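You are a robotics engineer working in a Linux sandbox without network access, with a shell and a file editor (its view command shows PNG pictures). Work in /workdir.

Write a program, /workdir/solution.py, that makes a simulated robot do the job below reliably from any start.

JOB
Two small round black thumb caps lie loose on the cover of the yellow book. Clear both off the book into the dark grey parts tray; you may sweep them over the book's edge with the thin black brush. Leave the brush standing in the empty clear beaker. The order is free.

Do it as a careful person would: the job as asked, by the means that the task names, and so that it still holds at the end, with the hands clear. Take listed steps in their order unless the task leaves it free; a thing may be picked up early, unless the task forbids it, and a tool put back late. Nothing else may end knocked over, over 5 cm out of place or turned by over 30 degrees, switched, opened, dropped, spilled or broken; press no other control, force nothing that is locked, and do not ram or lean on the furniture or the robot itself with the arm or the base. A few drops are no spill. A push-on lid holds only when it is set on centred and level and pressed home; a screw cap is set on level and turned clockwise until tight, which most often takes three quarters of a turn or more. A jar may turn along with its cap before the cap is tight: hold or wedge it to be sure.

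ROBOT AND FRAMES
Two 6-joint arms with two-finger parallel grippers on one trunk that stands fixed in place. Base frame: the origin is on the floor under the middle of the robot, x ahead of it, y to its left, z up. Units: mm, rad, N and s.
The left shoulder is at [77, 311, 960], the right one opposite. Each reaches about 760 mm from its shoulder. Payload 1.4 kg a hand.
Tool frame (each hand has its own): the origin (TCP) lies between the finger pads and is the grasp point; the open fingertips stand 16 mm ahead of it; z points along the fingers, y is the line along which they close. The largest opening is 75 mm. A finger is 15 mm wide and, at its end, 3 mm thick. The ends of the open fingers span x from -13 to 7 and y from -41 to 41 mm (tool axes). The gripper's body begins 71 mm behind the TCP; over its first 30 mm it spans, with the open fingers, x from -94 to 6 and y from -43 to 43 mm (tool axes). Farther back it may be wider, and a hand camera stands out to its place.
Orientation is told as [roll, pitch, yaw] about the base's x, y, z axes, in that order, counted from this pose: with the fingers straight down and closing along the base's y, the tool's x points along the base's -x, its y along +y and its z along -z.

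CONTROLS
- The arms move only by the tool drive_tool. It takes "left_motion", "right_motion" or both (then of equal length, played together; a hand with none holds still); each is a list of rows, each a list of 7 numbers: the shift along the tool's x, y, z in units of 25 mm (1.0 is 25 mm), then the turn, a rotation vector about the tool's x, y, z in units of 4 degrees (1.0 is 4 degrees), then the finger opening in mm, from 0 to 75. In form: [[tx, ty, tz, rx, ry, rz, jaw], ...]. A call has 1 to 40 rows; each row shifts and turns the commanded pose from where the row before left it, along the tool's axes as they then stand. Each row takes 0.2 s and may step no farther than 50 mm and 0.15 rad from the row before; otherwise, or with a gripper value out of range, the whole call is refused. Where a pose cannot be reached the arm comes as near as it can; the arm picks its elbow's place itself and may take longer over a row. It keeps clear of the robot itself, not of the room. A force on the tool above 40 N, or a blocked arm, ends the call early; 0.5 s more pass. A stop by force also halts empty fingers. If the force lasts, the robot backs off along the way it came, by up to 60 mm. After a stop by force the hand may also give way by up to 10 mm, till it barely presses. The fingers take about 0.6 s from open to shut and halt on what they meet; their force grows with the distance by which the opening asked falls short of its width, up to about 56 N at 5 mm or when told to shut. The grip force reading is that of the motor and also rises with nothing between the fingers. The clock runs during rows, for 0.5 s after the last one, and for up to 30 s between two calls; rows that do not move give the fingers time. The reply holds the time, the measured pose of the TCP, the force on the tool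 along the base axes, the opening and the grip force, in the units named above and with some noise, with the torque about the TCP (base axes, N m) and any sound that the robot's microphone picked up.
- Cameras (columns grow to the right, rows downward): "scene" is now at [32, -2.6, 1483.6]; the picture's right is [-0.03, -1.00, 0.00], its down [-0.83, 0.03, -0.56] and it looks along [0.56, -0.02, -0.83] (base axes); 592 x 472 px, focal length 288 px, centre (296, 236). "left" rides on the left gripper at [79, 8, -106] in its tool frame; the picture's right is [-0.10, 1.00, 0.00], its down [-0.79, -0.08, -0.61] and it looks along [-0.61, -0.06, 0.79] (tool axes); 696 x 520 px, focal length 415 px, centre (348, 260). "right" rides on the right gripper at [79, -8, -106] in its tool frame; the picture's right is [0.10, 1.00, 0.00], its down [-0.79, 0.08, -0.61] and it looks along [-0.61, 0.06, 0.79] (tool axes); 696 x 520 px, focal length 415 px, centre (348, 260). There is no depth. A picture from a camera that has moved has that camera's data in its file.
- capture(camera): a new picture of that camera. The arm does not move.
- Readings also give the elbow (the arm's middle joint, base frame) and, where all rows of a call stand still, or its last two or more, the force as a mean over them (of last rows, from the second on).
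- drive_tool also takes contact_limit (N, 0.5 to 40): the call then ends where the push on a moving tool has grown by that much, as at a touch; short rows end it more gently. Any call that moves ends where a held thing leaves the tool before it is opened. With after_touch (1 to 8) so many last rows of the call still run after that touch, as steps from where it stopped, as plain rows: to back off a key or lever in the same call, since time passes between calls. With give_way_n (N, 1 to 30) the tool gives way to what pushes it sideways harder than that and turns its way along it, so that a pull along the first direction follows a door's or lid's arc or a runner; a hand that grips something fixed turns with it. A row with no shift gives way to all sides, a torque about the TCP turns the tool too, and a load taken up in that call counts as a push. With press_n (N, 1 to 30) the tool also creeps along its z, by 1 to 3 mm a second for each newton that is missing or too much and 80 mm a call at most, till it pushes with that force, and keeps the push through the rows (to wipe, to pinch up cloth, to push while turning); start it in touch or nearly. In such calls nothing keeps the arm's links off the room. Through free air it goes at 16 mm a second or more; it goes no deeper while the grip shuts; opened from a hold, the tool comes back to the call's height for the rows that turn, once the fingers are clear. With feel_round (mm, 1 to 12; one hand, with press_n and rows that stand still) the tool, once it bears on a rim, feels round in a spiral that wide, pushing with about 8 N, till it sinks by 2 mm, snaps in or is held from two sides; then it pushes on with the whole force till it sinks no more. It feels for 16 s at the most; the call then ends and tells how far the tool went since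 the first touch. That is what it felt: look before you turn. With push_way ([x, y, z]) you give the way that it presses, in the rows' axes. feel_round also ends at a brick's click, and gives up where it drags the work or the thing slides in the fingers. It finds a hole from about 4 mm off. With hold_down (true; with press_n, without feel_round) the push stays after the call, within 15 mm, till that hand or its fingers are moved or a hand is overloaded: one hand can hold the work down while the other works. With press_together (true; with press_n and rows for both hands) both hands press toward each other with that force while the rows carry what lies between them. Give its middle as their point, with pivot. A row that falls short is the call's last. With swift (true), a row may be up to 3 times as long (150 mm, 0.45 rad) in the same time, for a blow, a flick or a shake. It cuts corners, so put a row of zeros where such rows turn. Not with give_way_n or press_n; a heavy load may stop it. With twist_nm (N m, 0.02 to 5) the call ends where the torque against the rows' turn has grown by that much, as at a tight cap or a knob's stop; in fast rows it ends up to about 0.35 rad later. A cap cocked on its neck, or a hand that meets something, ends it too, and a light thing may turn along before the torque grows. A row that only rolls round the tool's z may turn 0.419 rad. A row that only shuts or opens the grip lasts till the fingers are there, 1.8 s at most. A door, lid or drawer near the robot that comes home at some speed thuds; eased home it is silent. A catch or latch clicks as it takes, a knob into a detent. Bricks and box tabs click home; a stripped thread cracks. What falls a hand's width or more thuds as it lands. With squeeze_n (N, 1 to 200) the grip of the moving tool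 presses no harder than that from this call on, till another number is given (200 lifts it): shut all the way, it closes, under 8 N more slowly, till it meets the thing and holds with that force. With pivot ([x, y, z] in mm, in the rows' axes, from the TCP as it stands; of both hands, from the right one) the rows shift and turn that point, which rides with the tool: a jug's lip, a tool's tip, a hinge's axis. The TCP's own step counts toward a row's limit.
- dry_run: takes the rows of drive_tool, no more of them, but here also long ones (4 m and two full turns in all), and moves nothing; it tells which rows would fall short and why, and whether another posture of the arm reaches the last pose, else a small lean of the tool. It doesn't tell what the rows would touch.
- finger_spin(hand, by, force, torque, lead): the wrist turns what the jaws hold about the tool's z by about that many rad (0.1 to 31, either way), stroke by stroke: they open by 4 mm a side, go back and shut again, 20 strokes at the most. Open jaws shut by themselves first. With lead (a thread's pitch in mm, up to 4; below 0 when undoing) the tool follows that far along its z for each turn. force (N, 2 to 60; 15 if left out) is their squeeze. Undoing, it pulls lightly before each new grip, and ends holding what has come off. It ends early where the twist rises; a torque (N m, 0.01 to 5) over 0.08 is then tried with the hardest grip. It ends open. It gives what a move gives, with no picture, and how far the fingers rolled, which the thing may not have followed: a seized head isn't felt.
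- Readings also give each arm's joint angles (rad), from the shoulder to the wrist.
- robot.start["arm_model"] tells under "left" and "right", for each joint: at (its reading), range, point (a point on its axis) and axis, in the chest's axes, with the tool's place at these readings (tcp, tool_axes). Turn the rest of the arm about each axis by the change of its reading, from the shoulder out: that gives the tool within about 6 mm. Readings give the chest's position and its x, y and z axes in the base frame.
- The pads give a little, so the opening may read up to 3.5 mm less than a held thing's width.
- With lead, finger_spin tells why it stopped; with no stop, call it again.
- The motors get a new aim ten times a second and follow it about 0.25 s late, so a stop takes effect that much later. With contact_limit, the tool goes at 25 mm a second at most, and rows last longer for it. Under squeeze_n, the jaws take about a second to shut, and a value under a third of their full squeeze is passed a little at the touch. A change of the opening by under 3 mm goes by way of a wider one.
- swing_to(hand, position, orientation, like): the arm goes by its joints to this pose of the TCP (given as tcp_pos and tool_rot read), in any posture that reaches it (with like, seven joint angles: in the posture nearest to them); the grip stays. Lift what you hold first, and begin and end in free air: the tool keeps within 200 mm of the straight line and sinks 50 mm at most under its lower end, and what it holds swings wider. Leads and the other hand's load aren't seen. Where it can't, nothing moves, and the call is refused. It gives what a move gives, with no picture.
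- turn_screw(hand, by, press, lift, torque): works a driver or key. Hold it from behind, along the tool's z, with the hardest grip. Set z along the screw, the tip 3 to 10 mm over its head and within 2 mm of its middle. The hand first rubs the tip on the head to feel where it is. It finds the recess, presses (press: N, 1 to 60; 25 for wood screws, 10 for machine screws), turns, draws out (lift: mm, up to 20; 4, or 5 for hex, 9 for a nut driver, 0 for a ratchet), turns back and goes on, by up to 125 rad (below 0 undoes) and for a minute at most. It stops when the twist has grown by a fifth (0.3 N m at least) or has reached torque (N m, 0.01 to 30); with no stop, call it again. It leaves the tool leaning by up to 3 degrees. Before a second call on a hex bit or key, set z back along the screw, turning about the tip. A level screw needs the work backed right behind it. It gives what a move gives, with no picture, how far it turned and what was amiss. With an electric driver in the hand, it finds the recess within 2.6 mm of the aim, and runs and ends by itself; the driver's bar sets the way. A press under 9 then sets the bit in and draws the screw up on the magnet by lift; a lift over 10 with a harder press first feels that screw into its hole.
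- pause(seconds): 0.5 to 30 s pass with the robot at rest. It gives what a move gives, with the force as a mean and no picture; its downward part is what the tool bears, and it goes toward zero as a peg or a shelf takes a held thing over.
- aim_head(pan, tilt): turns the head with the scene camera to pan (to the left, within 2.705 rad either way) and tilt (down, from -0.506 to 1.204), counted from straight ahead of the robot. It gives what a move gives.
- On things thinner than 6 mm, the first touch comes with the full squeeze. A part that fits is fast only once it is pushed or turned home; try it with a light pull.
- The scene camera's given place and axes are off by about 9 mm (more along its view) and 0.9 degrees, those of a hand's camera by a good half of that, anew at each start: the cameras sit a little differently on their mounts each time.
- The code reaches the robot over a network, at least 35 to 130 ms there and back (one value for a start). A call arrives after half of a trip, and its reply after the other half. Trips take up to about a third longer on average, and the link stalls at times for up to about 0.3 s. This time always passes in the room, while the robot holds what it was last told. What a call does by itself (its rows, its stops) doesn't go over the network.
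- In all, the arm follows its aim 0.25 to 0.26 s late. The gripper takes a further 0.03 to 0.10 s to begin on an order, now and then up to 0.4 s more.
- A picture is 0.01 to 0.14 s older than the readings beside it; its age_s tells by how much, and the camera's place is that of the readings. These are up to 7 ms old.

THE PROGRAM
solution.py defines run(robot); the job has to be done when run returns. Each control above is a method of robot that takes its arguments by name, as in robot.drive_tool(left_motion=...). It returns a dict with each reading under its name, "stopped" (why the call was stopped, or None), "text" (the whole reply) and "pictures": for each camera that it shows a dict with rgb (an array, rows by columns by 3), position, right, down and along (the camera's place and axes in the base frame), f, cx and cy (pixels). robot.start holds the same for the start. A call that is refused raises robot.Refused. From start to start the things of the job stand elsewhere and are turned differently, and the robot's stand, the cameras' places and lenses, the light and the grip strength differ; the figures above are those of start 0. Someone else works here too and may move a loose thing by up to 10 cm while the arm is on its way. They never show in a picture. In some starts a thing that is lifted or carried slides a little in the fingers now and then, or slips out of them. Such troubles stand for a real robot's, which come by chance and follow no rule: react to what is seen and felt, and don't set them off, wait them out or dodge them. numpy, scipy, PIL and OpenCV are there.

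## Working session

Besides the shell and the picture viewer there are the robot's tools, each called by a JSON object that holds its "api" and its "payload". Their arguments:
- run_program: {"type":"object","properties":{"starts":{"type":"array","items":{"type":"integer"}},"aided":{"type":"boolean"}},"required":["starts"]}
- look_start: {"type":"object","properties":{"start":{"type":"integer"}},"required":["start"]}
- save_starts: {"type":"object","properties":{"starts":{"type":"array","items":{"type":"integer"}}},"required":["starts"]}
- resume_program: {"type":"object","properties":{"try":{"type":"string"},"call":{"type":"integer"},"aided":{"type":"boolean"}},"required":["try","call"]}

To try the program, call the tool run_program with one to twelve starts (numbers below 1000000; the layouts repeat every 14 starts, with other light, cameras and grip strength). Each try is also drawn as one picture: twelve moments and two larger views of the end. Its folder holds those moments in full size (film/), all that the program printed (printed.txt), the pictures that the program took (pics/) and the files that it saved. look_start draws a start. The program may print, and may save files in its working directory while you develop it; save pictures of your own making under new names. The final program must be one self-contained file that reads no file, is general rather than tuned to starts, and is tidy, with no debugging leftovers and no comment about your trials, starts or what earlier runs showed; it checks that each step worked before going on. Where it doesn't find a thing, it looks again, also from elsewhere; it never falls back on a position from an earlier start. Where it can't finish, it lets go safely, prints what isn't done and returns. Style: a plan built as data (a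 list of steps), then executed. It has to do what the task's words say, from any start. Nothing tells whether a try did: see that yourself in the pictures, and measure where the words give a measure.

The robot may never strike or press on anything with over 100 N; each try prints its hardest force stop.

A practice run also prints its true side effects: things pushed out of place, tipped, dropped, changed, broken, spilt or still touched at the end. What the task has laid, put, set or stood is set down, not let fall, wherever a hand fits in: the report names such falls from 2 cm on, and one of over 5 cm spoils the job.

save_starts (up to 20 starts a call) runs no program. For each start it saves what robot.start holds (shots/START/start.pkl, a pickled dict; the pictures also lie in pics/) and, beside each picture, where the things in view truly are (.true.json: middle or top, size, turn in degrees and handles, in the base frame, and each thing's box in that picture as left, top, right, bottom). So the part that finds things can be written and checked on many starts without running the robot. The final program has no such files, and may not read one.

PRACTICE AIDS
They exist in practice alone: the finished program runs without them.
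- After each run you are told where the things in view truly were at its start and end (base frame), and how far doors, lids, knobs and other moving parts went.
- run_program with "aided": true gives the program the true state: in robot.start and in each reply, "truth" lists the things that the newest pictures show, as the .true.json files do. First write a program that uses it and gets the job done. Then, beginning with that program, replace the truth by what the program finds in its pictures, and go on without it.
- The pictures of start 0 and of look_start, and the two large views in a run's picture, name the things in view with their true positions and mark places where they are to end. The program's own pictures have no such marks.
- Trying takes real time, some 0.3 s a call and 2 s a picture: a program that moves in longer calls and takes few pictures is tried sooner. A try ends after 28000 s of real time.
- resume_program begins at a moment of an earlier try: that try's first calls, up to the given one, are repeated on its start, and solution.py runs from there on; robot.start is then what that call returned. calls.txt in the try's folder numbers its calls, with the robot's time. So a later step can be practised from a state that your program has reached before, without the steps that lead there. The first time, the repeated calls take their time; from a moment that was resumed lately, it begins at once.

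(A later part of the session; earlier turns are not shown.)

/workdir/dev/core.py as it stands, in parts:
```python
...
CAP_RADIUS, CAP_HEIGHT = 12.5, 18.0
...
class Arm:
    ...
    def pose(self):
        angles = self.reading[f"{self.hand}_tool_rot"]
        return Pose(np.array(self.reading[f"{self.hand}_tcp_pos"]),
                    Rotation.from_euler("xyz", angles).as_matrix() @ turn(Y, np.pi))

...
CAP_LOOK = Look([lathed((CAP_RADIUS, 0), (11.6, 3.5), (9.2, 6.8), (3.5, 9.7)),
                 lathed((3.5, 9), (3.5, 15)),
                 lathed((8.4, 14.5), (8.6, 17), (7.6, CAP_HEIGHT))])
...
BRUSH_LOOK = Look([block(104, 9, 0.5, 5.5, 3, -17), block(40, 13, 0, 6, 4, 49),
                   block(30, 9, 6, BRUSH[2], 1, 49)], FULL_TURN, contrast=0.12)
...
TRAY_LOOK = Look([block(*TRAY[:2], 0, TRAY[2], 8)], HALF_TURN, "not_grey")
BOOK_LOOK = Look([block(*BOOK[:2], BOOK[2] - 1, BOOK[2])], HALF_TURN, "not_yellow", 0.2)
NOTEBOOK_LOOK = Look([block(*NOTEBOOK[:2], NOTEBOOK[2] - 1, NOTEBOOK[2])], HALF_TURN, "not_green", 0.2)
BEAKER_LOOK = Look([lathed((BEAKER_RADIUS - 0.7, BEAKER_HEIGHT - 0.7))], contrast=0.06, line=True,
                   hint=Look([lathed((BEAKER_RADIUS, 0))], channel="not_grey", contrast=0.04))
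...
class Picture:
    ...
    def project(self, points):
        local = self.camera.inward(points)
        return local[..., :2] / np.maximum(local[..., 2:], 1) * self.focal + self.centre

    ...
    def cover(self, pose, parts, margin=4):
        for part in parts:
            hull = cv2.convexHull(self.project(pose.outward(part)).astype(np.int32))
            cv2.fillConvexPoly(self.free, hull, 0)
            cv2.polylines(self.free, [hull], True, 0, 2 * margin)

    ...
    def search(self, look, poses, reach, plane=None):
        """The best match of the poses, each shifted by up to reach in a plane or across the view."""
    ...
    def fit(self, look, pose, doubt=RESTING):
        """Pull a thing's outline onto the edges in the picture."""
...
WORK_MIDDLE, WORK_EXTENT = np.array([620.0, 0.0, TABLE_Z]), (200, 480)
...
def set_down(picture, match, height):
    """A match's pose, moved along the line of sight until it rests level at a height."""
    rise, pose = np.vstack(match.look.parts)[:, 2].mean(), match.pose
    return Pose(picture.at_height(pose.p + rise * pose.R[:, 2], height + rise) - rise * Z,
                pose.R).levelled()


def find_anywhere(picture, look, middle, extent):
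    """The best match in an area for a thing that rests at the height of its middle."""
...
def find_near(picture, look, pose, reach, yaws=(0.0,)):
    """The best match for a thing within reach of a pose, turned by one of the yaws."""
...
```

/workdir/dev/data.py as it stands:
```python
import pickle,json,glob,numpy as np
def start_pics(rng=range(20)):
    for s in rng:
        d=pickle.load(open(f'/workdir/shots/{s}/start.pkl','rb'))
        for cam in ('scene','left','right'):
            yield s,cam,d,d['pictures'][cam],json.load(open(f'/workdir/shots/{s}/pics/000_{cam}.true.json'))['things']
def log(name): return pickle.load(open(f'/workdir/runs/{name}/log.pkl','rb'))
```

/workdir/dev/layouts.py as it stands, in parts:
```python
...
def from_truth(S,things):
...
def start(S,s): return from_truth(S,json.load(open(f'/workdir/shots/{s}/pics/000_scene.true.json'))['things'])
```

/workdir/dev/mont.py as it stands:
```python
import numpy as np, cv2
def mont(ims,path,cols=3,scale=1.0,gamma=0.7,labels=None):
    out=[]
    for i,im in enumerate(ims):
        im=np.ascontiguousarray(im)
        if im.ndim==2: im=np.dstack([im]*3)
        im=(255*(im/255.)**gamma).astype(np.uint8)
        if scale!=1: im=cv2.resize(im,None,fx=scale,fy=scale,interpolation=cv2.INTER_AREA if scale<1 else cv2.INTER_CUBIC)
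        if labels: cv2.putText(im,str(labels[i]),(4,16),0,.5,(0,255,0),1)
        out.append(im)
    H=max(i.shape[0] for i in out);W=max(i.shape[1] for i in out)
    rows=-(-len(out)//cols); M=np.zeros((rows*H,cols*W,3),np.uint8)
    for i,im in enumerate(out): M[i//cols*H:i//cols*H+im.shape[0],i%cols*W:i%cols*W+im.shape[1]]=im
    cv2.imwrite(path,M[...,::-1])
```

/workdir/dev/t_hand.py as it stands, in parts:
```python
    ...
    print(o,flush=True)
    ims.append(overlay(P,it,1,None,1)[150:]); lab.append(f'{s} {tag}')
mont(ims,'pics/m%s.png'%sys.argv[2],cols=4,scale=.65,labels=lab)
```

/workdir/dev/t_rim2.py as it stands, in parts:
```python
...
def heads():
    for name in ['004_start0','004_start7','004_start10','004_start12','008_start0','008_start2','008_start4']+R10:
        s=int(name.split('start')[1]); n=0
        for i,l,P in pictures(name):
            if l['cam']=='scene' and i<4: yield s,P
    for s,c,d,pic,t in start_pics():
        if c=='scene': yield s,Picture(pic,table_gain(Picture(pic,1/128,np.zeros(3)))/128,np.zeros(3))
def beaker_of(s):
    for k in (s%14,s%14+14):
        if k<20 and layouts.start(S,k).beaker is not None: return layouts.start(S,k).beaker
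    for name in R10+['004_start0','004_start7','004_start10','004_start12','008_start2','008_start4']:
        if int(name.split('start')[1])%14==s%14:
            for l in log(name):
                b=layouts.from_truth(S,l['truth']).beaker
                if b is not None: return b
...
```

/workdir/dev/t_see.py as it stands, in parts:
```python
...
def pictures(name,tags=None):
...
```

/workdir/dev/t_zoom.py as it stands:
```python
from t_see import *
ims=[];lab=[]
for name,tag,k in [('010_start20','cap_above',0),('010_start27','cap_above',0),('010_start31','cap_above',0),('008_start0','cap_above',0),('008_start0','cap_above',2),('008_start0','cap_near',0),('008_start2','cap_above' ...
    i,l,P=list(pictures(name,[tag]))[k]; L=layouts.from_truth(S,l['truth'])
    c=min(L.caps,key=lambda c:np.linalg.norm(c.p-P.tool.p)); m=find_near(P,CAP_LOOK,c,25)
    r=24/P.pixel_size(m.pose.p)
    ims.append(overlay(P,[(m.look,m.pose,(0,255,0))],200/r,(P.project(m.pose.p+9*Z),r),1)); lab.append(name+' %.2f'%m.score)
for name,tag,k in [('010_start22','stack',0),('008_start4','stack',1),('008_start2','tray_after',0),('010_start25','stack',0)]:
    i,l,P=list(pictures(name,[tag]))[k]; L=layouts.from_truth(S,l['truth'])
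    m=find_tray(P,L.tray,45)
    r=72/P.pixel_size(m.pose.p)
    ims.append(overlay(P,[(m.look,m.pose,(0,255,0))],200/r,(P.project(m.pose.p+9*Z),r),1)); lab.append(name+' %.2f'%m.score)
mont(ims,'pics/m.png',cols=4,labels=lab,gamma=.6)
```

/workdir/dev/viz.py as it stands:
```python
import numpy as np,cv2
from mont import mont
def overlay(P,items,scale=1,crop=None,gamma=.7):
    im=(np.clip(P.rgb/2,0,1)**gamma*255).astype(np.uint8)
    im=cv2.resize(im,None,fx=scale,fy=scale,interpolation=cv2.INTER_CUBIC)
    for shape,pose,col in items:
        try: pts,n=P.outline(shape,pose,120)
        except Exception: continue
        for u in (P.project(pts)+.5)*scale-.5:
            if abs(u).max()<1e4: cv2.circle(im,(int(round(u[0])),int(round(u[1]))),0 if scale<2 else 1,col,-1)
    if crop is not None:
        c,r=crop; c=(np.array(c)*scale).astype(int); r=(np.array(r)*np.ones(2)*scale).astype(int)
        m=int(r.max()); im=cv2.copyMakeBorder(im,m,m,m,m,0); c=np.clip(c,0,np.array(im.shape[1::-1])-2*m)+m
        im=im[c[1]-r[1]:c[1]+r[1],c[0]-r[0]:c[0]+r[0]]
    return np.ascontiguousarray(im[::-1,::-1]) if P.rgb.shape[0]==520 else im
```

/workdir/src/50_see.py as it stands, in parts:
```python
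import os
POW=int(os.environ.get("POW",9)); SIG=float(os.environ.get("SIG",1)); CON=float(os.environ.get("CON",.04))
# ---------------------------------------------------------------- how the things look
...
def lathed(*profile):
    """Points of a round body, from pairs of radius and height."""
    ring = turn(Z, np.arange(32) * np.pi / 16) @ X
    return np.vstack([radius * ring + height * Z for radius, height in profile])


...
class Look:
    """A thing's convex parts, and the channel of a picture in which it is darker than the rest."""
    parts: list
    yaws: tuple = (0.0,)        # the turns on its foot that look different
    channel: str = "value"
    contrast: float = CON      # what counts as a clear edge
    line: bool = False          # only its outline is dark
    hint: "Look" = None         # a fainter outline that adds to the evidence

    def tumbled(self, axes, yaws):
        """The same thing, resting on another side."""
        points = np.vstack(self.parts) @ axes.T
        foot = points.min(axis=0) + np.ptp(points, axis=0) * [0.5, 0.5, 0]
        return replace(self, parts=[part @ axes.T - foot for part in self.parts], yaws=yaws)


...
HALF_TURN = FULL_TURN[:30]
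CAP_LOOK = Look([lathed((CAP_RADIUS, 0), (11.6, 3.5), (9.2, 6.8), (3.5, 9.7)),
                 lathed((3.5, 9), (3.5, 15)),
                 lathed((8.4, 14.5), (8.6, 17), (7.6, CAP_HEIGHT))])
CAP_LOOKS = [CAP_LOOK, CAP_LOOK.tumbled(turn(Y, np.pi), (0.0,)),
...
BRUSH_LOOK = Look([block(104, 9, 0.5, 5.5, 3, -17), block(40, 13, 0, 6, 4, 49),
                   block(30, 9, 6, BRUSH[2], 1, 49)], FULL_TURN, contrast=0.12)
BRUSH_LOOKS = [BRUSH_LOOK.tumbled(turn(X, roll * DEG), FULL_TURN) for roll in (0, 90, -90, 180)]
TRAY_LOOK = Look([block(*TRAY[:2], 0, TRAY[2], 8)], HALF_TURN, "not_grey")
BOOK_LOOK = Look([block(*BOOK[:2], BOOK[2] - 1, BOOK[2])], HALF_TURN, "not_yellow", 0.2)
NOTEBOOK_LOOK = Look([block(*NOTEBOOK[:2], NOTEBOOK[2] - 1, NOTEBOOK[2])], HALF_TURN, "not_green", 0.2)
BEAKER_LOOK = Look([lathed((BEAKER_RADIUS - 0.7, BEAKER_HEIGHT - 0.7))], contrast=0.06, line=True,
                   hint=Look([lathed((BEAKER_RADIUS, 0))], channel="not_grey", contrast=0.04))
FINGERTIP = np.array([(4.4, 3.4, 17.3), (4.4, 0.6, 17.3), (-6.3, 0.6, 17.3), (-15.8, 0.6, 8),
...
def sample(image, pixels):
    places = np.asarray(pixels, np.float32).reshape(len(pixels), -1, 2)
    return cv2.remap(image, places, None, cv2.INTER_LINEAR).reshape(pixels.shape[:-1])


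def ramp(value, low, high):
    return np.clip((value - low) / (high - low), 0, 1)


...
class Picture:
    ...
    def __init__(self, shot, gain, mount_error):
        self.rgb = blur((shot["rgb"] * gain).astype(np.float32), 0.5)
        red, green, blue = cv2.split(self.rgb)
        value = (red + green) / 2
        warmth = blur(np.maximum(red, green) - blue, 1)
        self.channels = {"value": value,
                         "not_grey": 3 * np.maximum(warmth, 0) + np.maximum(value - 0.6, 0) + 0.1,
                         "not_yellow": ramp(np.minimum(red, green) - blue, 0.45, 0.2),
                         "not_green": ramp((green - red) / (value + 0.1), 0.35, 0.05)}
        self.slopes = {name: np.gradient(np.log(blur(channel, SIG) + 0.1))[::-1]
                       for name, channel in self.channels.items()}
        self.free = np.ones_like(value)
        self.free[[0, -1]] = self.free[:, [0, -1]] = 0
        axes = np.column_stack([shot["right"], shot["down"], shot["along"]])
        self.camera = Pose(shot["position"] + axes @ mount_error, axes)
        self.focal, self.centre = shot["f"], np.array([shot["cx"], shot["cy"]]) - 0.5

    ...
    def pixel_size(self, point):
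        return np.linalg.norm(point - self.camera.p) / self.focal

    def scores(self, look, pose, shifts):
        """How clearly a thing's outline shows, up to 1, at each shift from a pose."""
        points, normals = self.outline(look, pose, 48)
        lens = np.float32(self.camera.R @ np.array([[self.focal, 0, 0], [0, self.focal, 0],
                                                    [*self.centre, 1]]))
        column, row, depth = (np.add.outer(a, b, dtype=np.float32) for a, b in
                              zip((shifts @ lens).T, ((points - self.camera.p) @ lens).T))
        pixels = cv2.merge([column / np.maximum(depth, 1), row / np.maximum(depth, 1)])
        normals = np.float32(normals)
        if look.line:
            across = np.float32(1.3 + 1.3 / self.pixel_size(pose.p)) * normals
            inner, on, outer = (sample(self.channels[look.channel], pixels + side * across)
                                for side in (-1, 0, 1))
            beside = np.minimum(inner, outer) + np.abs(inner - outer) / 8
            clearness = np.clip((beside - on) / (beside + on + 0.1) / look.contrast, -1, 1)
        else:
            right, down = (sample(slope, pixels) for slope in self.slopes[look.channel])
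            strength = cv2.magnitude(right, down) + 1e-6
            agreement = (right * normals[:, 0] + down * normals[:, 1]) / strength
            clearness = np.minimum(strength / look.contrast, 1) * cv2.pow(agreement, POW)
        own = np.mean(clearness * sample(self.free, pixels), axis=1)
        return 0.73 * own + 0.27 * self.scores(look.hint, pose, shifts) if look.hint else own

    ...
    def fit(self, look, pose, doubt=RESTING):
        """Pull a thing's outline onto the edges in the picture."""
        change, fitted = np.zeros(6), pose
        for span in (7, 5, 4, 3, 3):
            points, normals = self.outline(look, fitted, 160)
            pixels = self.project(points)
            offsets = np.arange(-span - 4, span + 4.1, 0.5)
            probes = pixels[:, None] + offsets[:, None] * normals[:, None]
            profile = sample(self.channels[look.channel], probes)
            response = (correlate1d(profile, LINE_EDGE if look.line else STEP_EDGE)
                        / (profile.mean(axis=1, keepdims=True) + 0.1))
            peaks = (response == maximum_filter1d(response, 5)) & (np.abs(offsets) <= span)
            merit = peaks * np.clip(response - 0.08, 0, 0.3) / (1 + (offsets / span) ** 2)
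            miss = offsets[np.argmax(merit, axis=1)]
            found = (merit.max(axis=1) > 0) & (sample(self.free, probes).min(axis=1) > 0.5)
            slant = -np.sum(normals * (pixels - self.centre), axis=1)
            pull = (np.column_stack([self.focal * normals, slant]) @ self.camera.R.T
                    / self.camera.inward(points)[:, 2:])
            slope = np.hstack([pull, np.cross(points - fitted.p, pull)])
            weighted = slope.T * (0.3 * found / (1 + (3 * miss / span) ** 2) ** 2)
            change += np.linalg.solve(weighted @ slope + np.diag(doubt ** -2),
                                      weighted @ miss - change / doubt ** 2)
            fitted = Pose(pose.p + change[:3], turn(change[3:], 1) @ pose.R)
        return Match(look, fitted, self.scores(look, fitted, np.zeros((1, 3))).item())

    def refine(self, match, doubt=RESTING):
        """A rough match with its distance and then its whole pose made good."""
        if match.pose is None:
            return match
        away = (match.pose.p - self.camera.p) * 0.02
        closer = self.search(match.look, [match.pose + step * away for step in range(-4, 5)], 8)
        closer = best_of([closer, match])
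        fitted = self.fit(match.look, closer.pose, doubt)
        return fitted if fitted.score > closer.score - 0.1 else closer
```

View /workdir/pics/m.png

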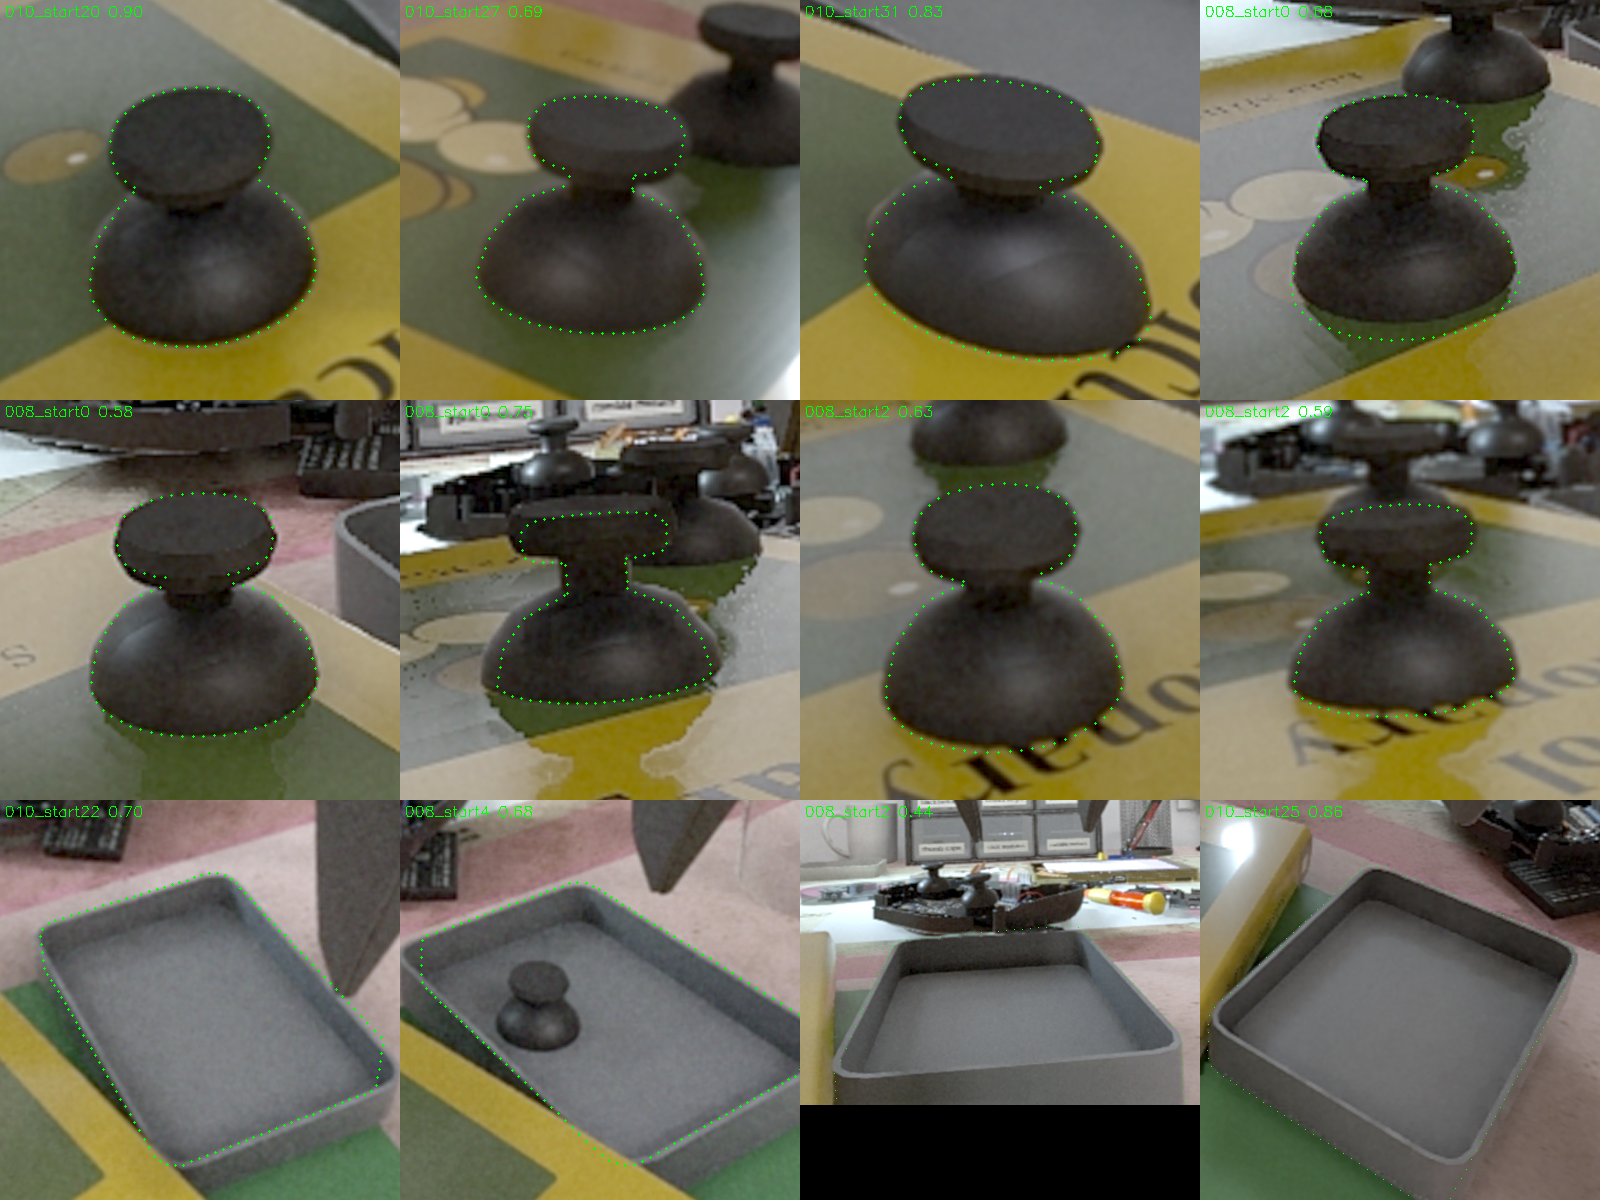

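```bash
cd /workdir && ./py - <<'E'
s=open('src/50_see.py').read()
a=s.index('        normals = np.float32(normals)'); b=s.index('        own = np.mean')
s=s[:a]+'''        image, normals = self.channels[look.channel], np.float32(normals)
        across = np.float32(1.3 + STR / self.pixel_size(pose.p)) * normals
        dark, light = sample(image, pixels - across), sample(image, pixels + across)
        weight = sample(self.free, pixels)
        if look.line:
            dark, light = sample(image, pixels), np.minimum(dark, light) + np.abs(dark - light) / 8
        else:
            right, down = (sample(slope, pixels) for slope in self.slopes[look.channel])
            weight *= cv2.pow((right * normals[:, 0] + down * normals[:, 1])
                              / (cv2.magnitude(right, down) + 1e-6), POW)
        clearness = np.clip((light - dark) / (light + dark + 0.1) / look.contrast, -1, 1)
'''+s[b:]
s=s.replace('clearness * sample(self.free, pixels), axis=1','clearness * weight, axis=1')
s=s.replace('FULL_TURN, contrast=0.12)','FULL_TURN, contrast=0.4)').replace('"not_yellow", 0.2','"not_yellow", 0.5').replace('"not_green", 0.2','"not_green", 0.5')
s=s.replace('"POW",9','"POW",6').replace('"CON",.04))','"CON",.25)); STR=float(os.environ.get("STR",1.0))').replace('"SIG",1)','"SIG",1.3)')
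s=s.replace('channel: str = "value"','channel: str = "not_black"').replace('contrast=0.06, line=True,\n                   hint','channel="value",\n                   contrast=0.06, line=True,\n                   hint')
s=s.replace('''{"value": value,
''','''{"value": value,
                         "not_black": value + 2 * np.maximum(green - blue - 0.03, 0),
''')
s=s.replace('lathed((8.4, 14.5), (8.6, 17), (7.6, CAP_HEIGHT))','lathed((5, 12.5), (8.5, 14.7), (8.6, 17), (7.6, CAP_HEIGHT))').replace('(11.6, 3.5), (9.2, 6.8), (3.5, 9.7)','(11.8, 3.5), (9.6, 6.8), (7, 8.7), (3.5, 9.8)')
s=s.replace('HALF_TURN, "not_grey")','HALF_TURN, "not_grey", 0.4)').replace('np.maximum(value - 0.6, 0) + 0.1','np.maximum(value - 0.7, 0) + 0.1')
open('src/50_see.py','w').write(s)
E
./mk; ./py dev/t_zoom.py;  (./py dev/t_hand.py stack,tray_after 0 > /tmp/a0 & ./py dev/t_hand.py cap_above,cap_near 1 > /tmp/a1; wait); cat /tmp/a0 /tmp/a1 | sed 's/cap0 //g; s/tray //; s/tray_after/ta/; s/cap_//'
```

```text
20 stack |0.77 3,-5,3 |0.93 -4,2,-0 |0.83 -2,1,-4 |x 0.50
21 stack |0.74 5,1,1 |0.93 -5,-2,1 |x 0.46
22 stack |0.70 4,-10,6 |0.91 1,-0,-2 |x 0.41
23 stack |0.82 7,4,-11 |0.91 -8,-10,9 |0.93 -9,-7,6 |x 0.49
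25 stack |0.85 2,-6,-11 |0.79 -3,-1,9 |0.83 0,-1,2 |x 0.49
27 stack |0.67 3,19,12 |0.80 -1,-6,5 |0.82 0,-6,6 |x 0.44
29 stack |0.74 2,4,-8 |0.88 -11,1,2 |0.83 -6,-1,5 |x 0.52
31 stack |0.62 9,-16,16 |0.90 -6,3,-2 |0.90 -6,2,-6 |x 0.51
 0 stack |0.68 1,-8,7 |0.91 -2,1,1 |0.88 -1,2,0 |x 0.45
 0 stack |0.69 2,-8,7 |0.92 -3,1,2 |0.87 -1,3,0 |x 0.42
 0 ta |0.49 2,-5,9 |0.87 -2,-2,-0 |x 0.52
 0 stack |0.68 1,-7,7 |0.87 -2,0,1 |0.85 -4,2,2 |x 0.44
 0 ta |0.75 2,-6,9 |0.55 1,-0,-1 |x 0.40
 2 stack |0.69 -1,-0,-11 |0.94 -0,5,11 |0.95 9,0,-4 |x 0.58
 2 ta |0.38 7,7,-5 |0.92 1,-1,4 |x 0.44
 2 stack |0.64 6,-6,-16 |0.88 -3,7,9 |0.83 -6,10,17 |x 0.51
 2 ta |0.40 9,5,-6 |0.92 0,-0,4 |x 0.46
 2 stack |0.72 10,-10,-20 |0.89 -8,12,13 |0.82 -11,15,19 |x 0.43
 2 ta |0.37 10,6,-5 |0.91 -2,-1,4 |x 0.46
 2 stack |0.71 -1,1,-9 |0.91 1,4,9 |0.92 3,1,3 |x 0.42
 2 ta |0.36 8,6,-5 |0.91 1,-1,4 |x 0.45
 4 stack |0.87 4,-2,-5 |0.88 -4,2,-8 |0.85 -4,-1,-5 |x 0.41
 4 ta |0.39 10,-2,-6 |0.82 -6,2,-7 |0.64 -0,-1,-3 |x 0.43
 4 stack |0.67 -1,5,-9 |0.96 -5,0,6 |0.89 -3,2,3 |x 0.61
 4 ta |0.64 2,4,-5 |0.75 -3,-0,3 |x 0.42
20 above |0.94 1,1,2 |0.86 2,0,0 |x 0.59
21 above |0.88 -5,-0,3 |0.73 2,2,2 |x 0.63
22 above |0.86 2,-2,5 |x 0.53
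23 above |0.90 3,-2,-4 |0.71 1,-6,-2 |x 0.61
25 above |0.90 -1,-3,-3 |x 0.55
27 above |0.80 -6,11,18 |0.79 -3,14,14 |x 0.54
29 above |0.88 -2,1,-4 |x 0.47
31 above |0.76 0,-1,16 |x 0.43
 0 above |0.78 1,0,7 |x 0.55
 0 near |0.67 8,-4,3 |x 0.49
 0 above |0.82 5,0,6 |x 0.52
 0 near |0.71 10,-5,3 |x 0.46
 0 above |0.68 1,0,7 |x 0.43
 0 near |0.64 9,-7,3 |x 0.46
 2 above |0.90 4,7,-8 |0.78 4,6,-12 |x 0.60
 2 near |0.88 6,5,-10 |0.67 21,-3,-17 |x 0.47
 2 above |0.82 3,7,-9 |x 0.46
 2 near |0.74 7,2,-10 |x 0.46
 2 above |0.83 11,5,-12 |cap1 0.56 1,8,19 |x 0.52
 2 near |0.62 15,2,-13 |x 0.46
 2 above |0.74 6,7,-9 |x 0.46
 2 near |0.67 12,4,-12 |x 0.50
 4 above |0.87 5,-3,-3 |0.90 6,-0,-6 |x 0.43
 4 near |0.78 7,-1,-5 |0.75 8,1,-7 |x 0.43
 4 above |0.88 -1,2,-6 |0.59 -13,7,4 |x 0.46
 4 near |0.93 1,-0,-7 |x 0.37
```

View /workdir/pics/m.png

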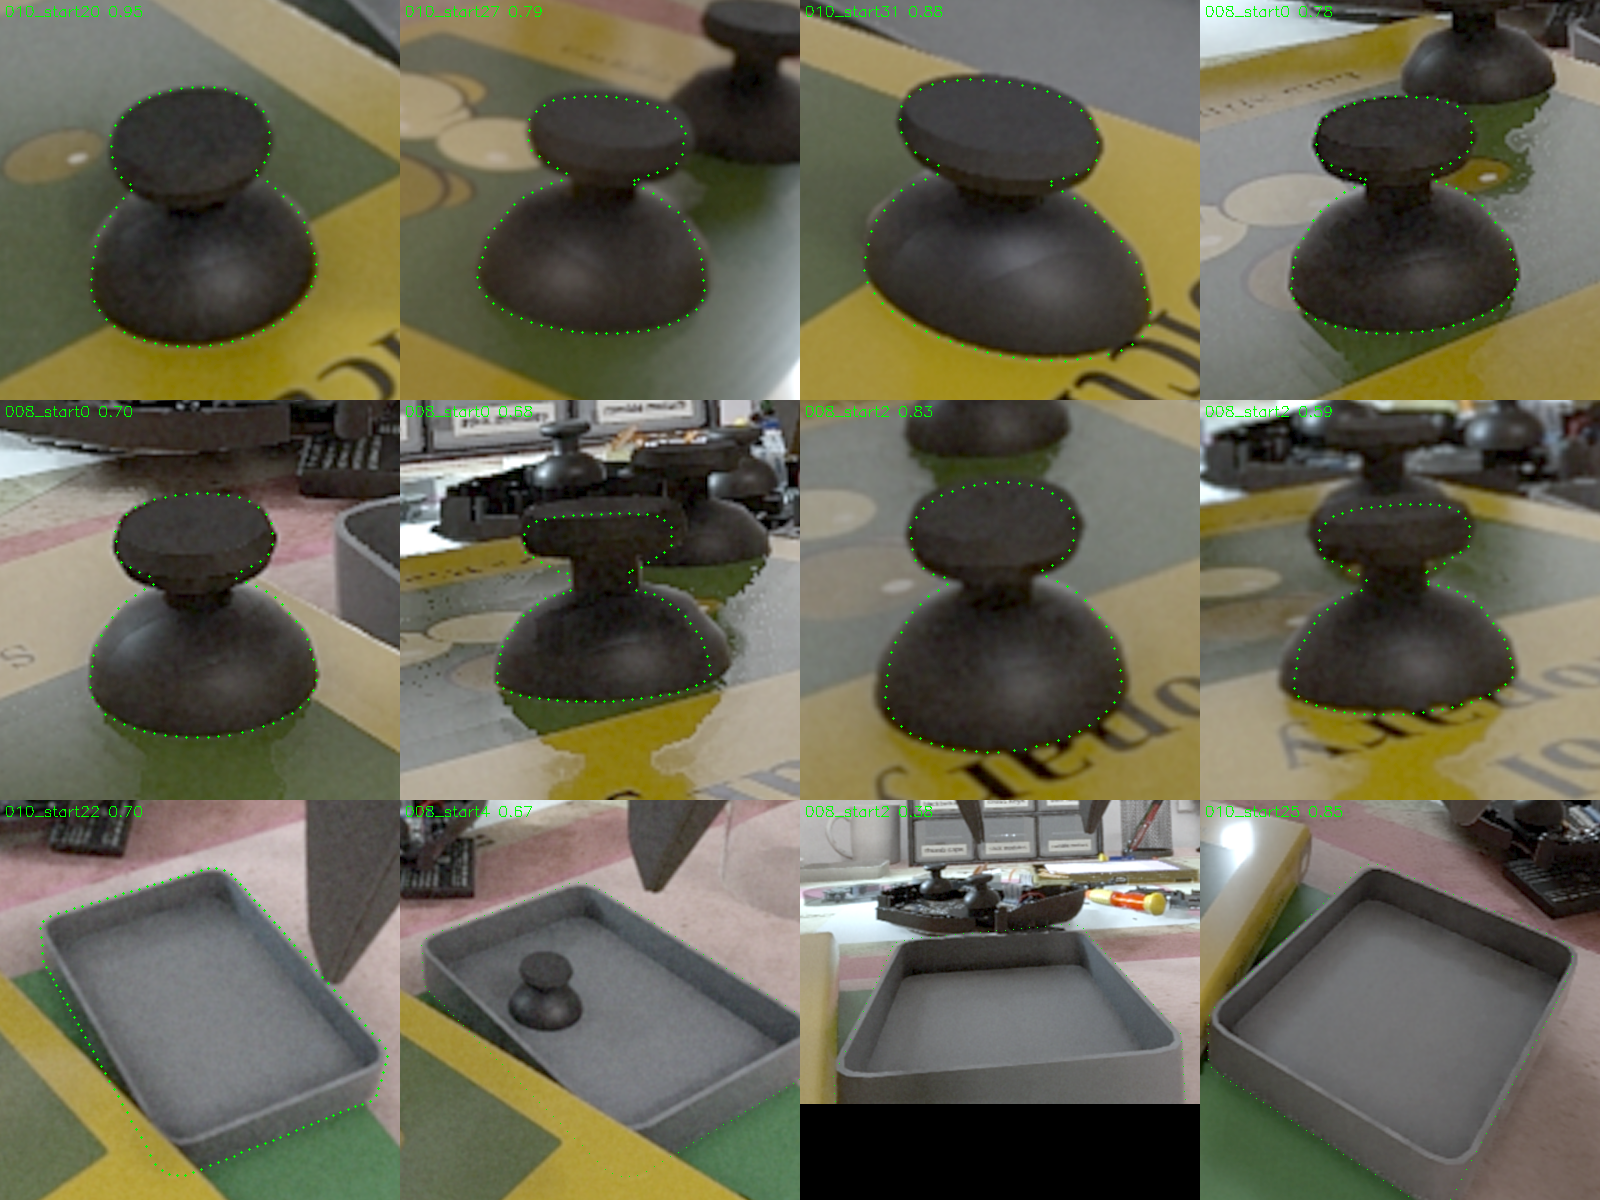

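```bash
cd /workdir && cat > dev/t_zoom2.py <<'E'
from t_see import *
ims=[];lab=[]
for name,tag,k in [('008_start0','cap_near',0),('008_start2','cap_above',2),('008_start2','cap_near',2),('008_start0','cap_above',1),('008_start0','cap_near',2)]:
    i,l,P=list(pictures(name,[tag]))[k]; L=layouts.from_truth(S,l['truth'])
    c=min(L.caps,key=lambda c:np.linalg.norm(c.p-P.tool.p)); m=find_near(P,CAP_LOOK,c,25)
    o=''; d=lambda p:np.linalg.norm(p.p-P.camera.p)
    for st in range(-5,3):
        q=P.search(CAP_LOOK,[m.pose+st*.025*(m.pose.p-P.camera.p)],8); f=P.fit(CAP_LOOK,q.pose)
        o+=' |%.0f %.2f>%.0f %.2f'%(d(q.pose),q.score,d(f.pose),f.score)
    print('%.0f %.2f'%(d(m.pose),m.score),o)
    r=24/P.pixel_size(m.pose.p); P.rgb=np.dstack([P.channels['not_black']]*3)
    ims.append(overlay(P,[(m.look,m.pose,(0,255,0))],170/r,(P.project(m.pose.p+9*Z),r),1)); lab.append(name+' %.2f'%m.score)
mont(ims,'pics/m.png',cols=5,labels=lab,gamma=.6)
E
./py dev/t_zoom2.py
```

```text
150 0.68  |131 0.45>124 0.47 |135 0.48>138 0.44 |139 0.60>139 0.67 |143 0.59>145 0.58 |147 0.65>145 0.56 |150 0.73>148 0.66 |154 0.72>148 0.64 |158 0.67>149 0.70
178 0.83  |157 0.59>154 0.57 |161 0.61>166 0.73 |166 0.65>167 0.79 |169 0.75>169 0.77 |174 0.81>169 0.70 |178 0.83>170 0.71 |183 0.79>170 0.77 |187 0.66>172 0.83
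170 0.59  |149 0.41>152 0.46 |153 0.45>158 0.55 |157 0.49>159 0.57 |161 0.58>160 0.56 |166 0.66>161 0.59 |170 0.69>162 0.57 |174 0.66>164 0.58 |178 0.63>170 0.58
152 0.78  |134 0.48>134 0.53 |138 0.52>134 0.52 |140 0.63>147 0.68 |144 0.66>147 0.74 |148 0.75>147 0.68 |152 0.78>147 0.70 |156 0.81>149 0.78 |159 0.74>152 0.80
151 0.68  |133 0.36>130 0.36 |136 0.38>136 0.42 |140 0.45>138 0.45 |144 0.55>144 0.54 |147 0.54>144 0.53 |151 0.63>146 0.56 |155 0.63>150 0.67 |159 0.60>158 0.59
```

View /workdir/pics/m.png

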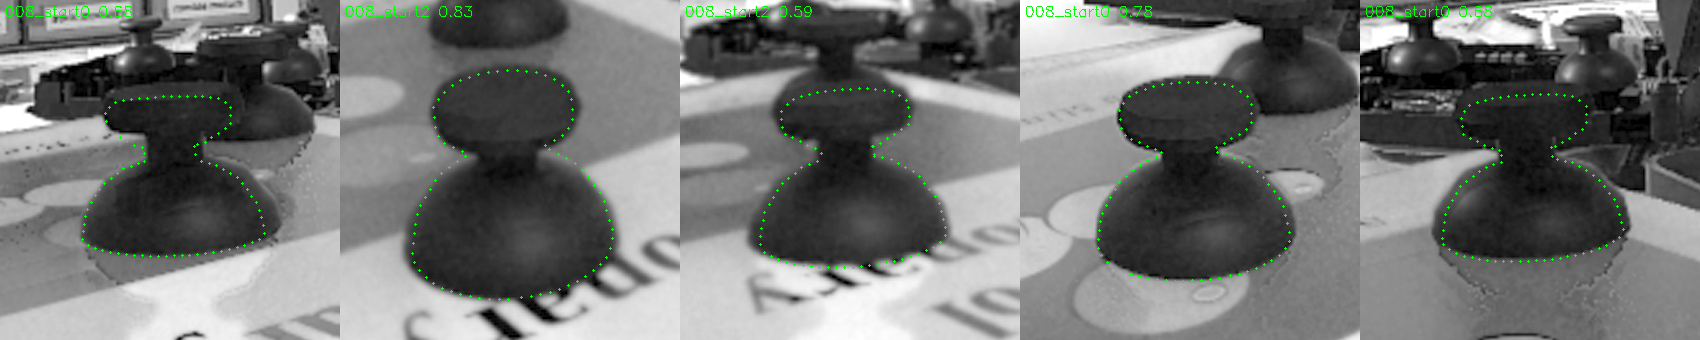

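```bash
cd /workdir && ./py - <<'E'
s=open('src/50_see.py').read()
s=s.replace('''        for span in (7, 5, 4, 3, 3):
''','''        for leeway in (3, 3, 2.5, 2, 1.5, 1.5, 1.2):
            span = round(max(2, leeway / self.pixel_size(pose.p)))
''')
s=s.replace('''merit = peaks * np.clip(response - 0.08, 0, 0.3) / (1 + (offsets / span) ** 2)''','''merit = peaks * ramp(response / look.contrast, 0.6, 3) / (1 + (offsets / span) ** 2 / 2)''')
s=s.replace('''found = (merit.max(axis=1) > 0) & (sample(self.free, probes).min(axis=1) > 0.5)''','''trust = merit.max(axis=1) * sample(self.free, probes).min(axis=1)''')
s=s.replace('''(0.3 * found / (1 + (3 * miss / span) ** 2) ** 2)''','''(0.3 * trust / (1 + (2 * miss / span) ** 2) ** 2)''')
s=s.replace('''        return fitted if fitted.score > closer.score - 0.1 else closer
''','''        return replace(closer, pose=fitted.pose)
''')
open('src/50_see.py','w').write(s)
E
./mk; ./py dev/t_zoom2.py
```

```text
139 0.70  |121 0.41>116 0.29 |125 0.46>118 0.43 |128 0.45>120 0.37 |132 0.42>135 0.48 |135 0.52>135 0.48 |139 0.56>135 0.48 |142 0.58>138 0.54 |146 0.72>136 0.50
169 0.81  |149 0.50>164 0.68 |154 0.58>167 0.76 |158 0.58>168 0.76 |161 0.56>169 0.70 |165 0.67>169 0.77 |169 0.81>169 0.74 |173 0.85>169 0.76 |178 0.84>169 0.77
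159 0.64  |140 0.38>154 0.59 |144 0.40>155 0.50 |148 0.40>158 0.55 |152 0.48>158 0.59 |156 0.50>158 0.56 |159 0.54>158 0.52 |163 0.60>158 0.55 |167 0.61>159 0.55
147 0.81  |130 0.44>147 0.73 |133 0.50>147 0.73 |137 0.54>147 0.70 |140 0.58>147 0.75 |143 0.72>147 0.72 |147 0.72>147 0.71 |151 0.78>147 0.76 |154 0.83>147 0.72
141 0.68  |123 0.37>117 0.25 |127 0.34>120 0.26 |130 0.40>139 0.40 |134 0.44>139 0.51 |137 0.52>139 0.44 |141 0.56>139 0.46 |144 0.58>140 0.51 |148 0.57>140 0.41
```

View /workdir/pics/m.png

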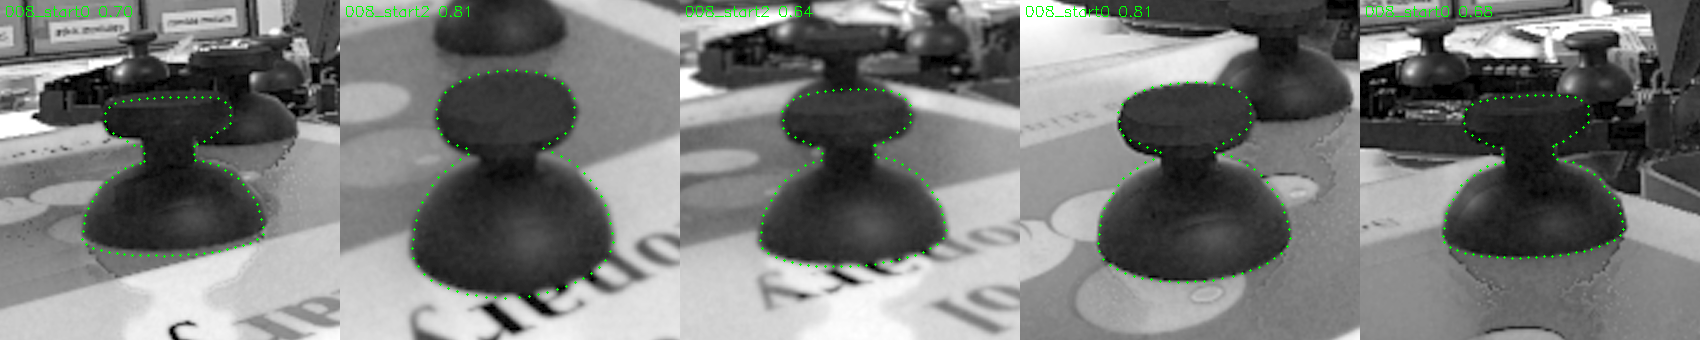

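```bash
cd /workdir && cat > dev/t_head.py <<'E'
from t_rim2 import *
rows=[]
for k,(s,P) in enumerate(heads()):
    if k>25: continue
    L=layouts.start(S,s%14); L.beaker=beaker_of(s); t=time.time(); row=[]
    for nm,look,area,T in (('bo',BOOK_LOOK,(WORK_MIDDLE+13*Z,WORK_EXTENT),L.book),('tr',TRAY_LOOK,(L.book.p,(200,200)),L.tray),('no',NOTEBOOK_LOOK,(L.book.p-13*Z,(60,60)),L.notebook),('br',BRUSH_LOOK,(WORK_MIDDLE,WORK_EXTENT),L.brush),('be',BEAKER_LOOK,(WORK_MIDDLE,WORK_EXTENT),L.beaker)):
        if nm=='bo': free=P.free.copy()
        if nm=='br': P.free=free
        m=find_anywhere(P,look,*area); r=set_down(P,m,area[0][2]); sc2=0
        if nm!='no': P.cover(m.pose,look.parts,1)
        if nm in('bo','tr','br','be'): sc2=find_anywhere(P,look,*area).score
        T=T or r
        row.append((np.linalg.norm(r.p-T.p),m.score,sc2))
    rows.append(row)
A=np.array(rows); np.set_printoptions(precision=2)
for i,n in enumerate('book tray note brush beaker'.split()): print(n,'err',np.sort(A[:,i,0])[-3:],'true',np.sort(A[:,i,1])[:4],'false',np.sort(A[:,i,2])[-4:],time.time()-t)
E
(./py dev/t_head.py > /tmp/a0 & ./py dev/t_hand.py beaker,watch,watch0,brush,brush_above,tray_above 1 > /tmp/a1; wait); cat /tmp/a0; sort -k2,2 /tmp/a1
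```

```text
book err [21.39 22.05 24.02] true [0.7  0.73 0.75 0.77] false [0.31 0.31 0.32 0.37] 15.168165922164917
tray err [19.34 21.29 22.4 ] true [0.82 0.82 0.83 0.85] false [0.54 0.55 0.56 0.56] 15.16864013671875
note err [22.43 22.46 27.59] true [0.22 0.23 0.24 0.24] false [0. 0. 0. 0.] 15.16879653930664
brush err [18.36 19.67 19.93] true [0.84 0.86 0.87 0.87] false [0.69 0.7  0.72 0.73] 15.16893458366394
beaker err [18.83 19.42 21.56] true [0.48 0.53 0.54 0.57] false [0.36 0.37 0.39 0.44] 15.169089794158936
 0 beaker |beaker 0.38 -7,1,9 |x 0.33
 2 beaker |beaker 0.35 14,5,4 |x 0.16
 4 beaker |beaker 0.39 -10,-4,-5 |x 0.29
 4 beaker |beaker 0.43 -7,-2,-6 |x 0.32
20 beaker |beaker 0.39 -0,-0,-2 |x 0.19
21 beaker |beaker 0.26 -6,-2,16 |x 0.29
22 beaker |beaker 0.41 9,3,1 |x 0.21
23 beaker |beaker 0.62 3,-0,-6 |x 0.33
25 beaker |beaker 0.29 -1,0,-9 |x 0.41
27 beaker |beaker 0.37 10,5,4 |x 0.18
31 beaker |beaker 0.35 5,6,11 |x 0.31
 0 brush |brush 0.91 1,-2,6 |x 0.68 |x 0.56 |x 0.66
 2 brush |brush 0.91 -5,8,15 |x 0.74 |x 0.59 |x 0.57
 4 brush |brush 0.77 -4,-2,0 |x 0.78 |x 0.48 |x 0.45
 0 brush_above |brush 0.38 1,-5,14 |x 0.45 |x 0.27 |x 0.37
 2 brush_above |brush 0.88 -5,3,13 |x 0.63 |x 0.55 |x 0.56
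 4 brush_above |brush 0.40 4,19,48 |x 0.38 |x 0.33 |x 0.27
20 brush_above |brush 0.35 6,5,-5 |x 0.42 |x 0.26 |x 0.35
21 brush_above |brush 0.60 -7,-9,16 |x 0.50 |x 0.44 |x 0.43
22 brush_above |brush 0.50 -4,-42,-8 |x 0.49 |x 0.40 |x 0.34
23 brush_above |brush 0.75 16,-11,-20 |x 0.63 |x 0.59 |x 0.48
25 brush_above |brush 0.49 -6,31,-6 |x 0.47 |x 0.33 |x 0.31
27 brush_above |brush 0.83 -3,8,14 |x 0.67 |x 0.55 |x 0.51
31 brush_above |brush 0.55 36,-24,-30 |x 0.61 |x 0.35 |x 0.44
 0 tray_above |tray 0.62 1,-6,7
 0 tray_above |tray 0.64 1,-5,7
 2 tray_above |tray 0.40 21,-3,-15
 2 tray_above |tray 0.41 5,5,-6
 2 tray_above |tray 0.42 7,5,-6
 2 tray_above |tray 0.50 43,-14,-28
 4 tray_above |tray 0.45 10,-2,-7
 4 tray_above |tray 0.47 2,2,-6
20 tray_above |tray 0.55 4,-6,0
21 tray_above |tray 0.61 4,-9,-1
22 tray_above |tray 0.53 5,-6,3
23 tray_above |tray 0.32 11,-0,-7
25 tray_above |tray 0.32 34,25,-26
27 tray_above |tray 0.45 14,18,11
29 tray_above |tray 0.47 3,-7,-6
31 tray_above |tray 0.41 4,-11,13
20 watch |beaker 0.33 12,-41,3 |x 0.25
21 watch |beaker 0.44 3,1,-4 |x 0.31
22 watch |beaker 0.36 5,-37,5 |x 0.20
23 watch |beaker 0.38 11,-48,11 |x 0.24
25 watch |beaker 0.26 -9,26,-9 |x 0.23
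27 watch |beaker 0.39 0,-6,-20 |x 0.19
31 watch |beaker 0.25 13,-35,21 |x 0.35
 0 watch0 |beaker 0.28 -0,-10,10 |x 0.41
 2 watch0 |beaker 0.36 -24,39,1 |x 0.19
 4 watch0 |beaker 0.28 -4,-4,-11 |x 0.26
```

```bash
cd /workdir && sed -i 's/0 if scale<2 else 1/1/' dev/viz.py && sed -i 's/overlay(P,it,1,None,1)\[150:\]/overlay(P,it,1,None,1)[170:,100:-100]/; s/cols=4,scale=.65/cols=5,scale=.7/' dev/t_hand.py && (./py dev/t_hand.py beaker,watch 0 > /tmp/a0 & ./py dev/t_hand.py brush,brush_above 1 > /tmp/a1; wait)
```

```text
(no output)
```

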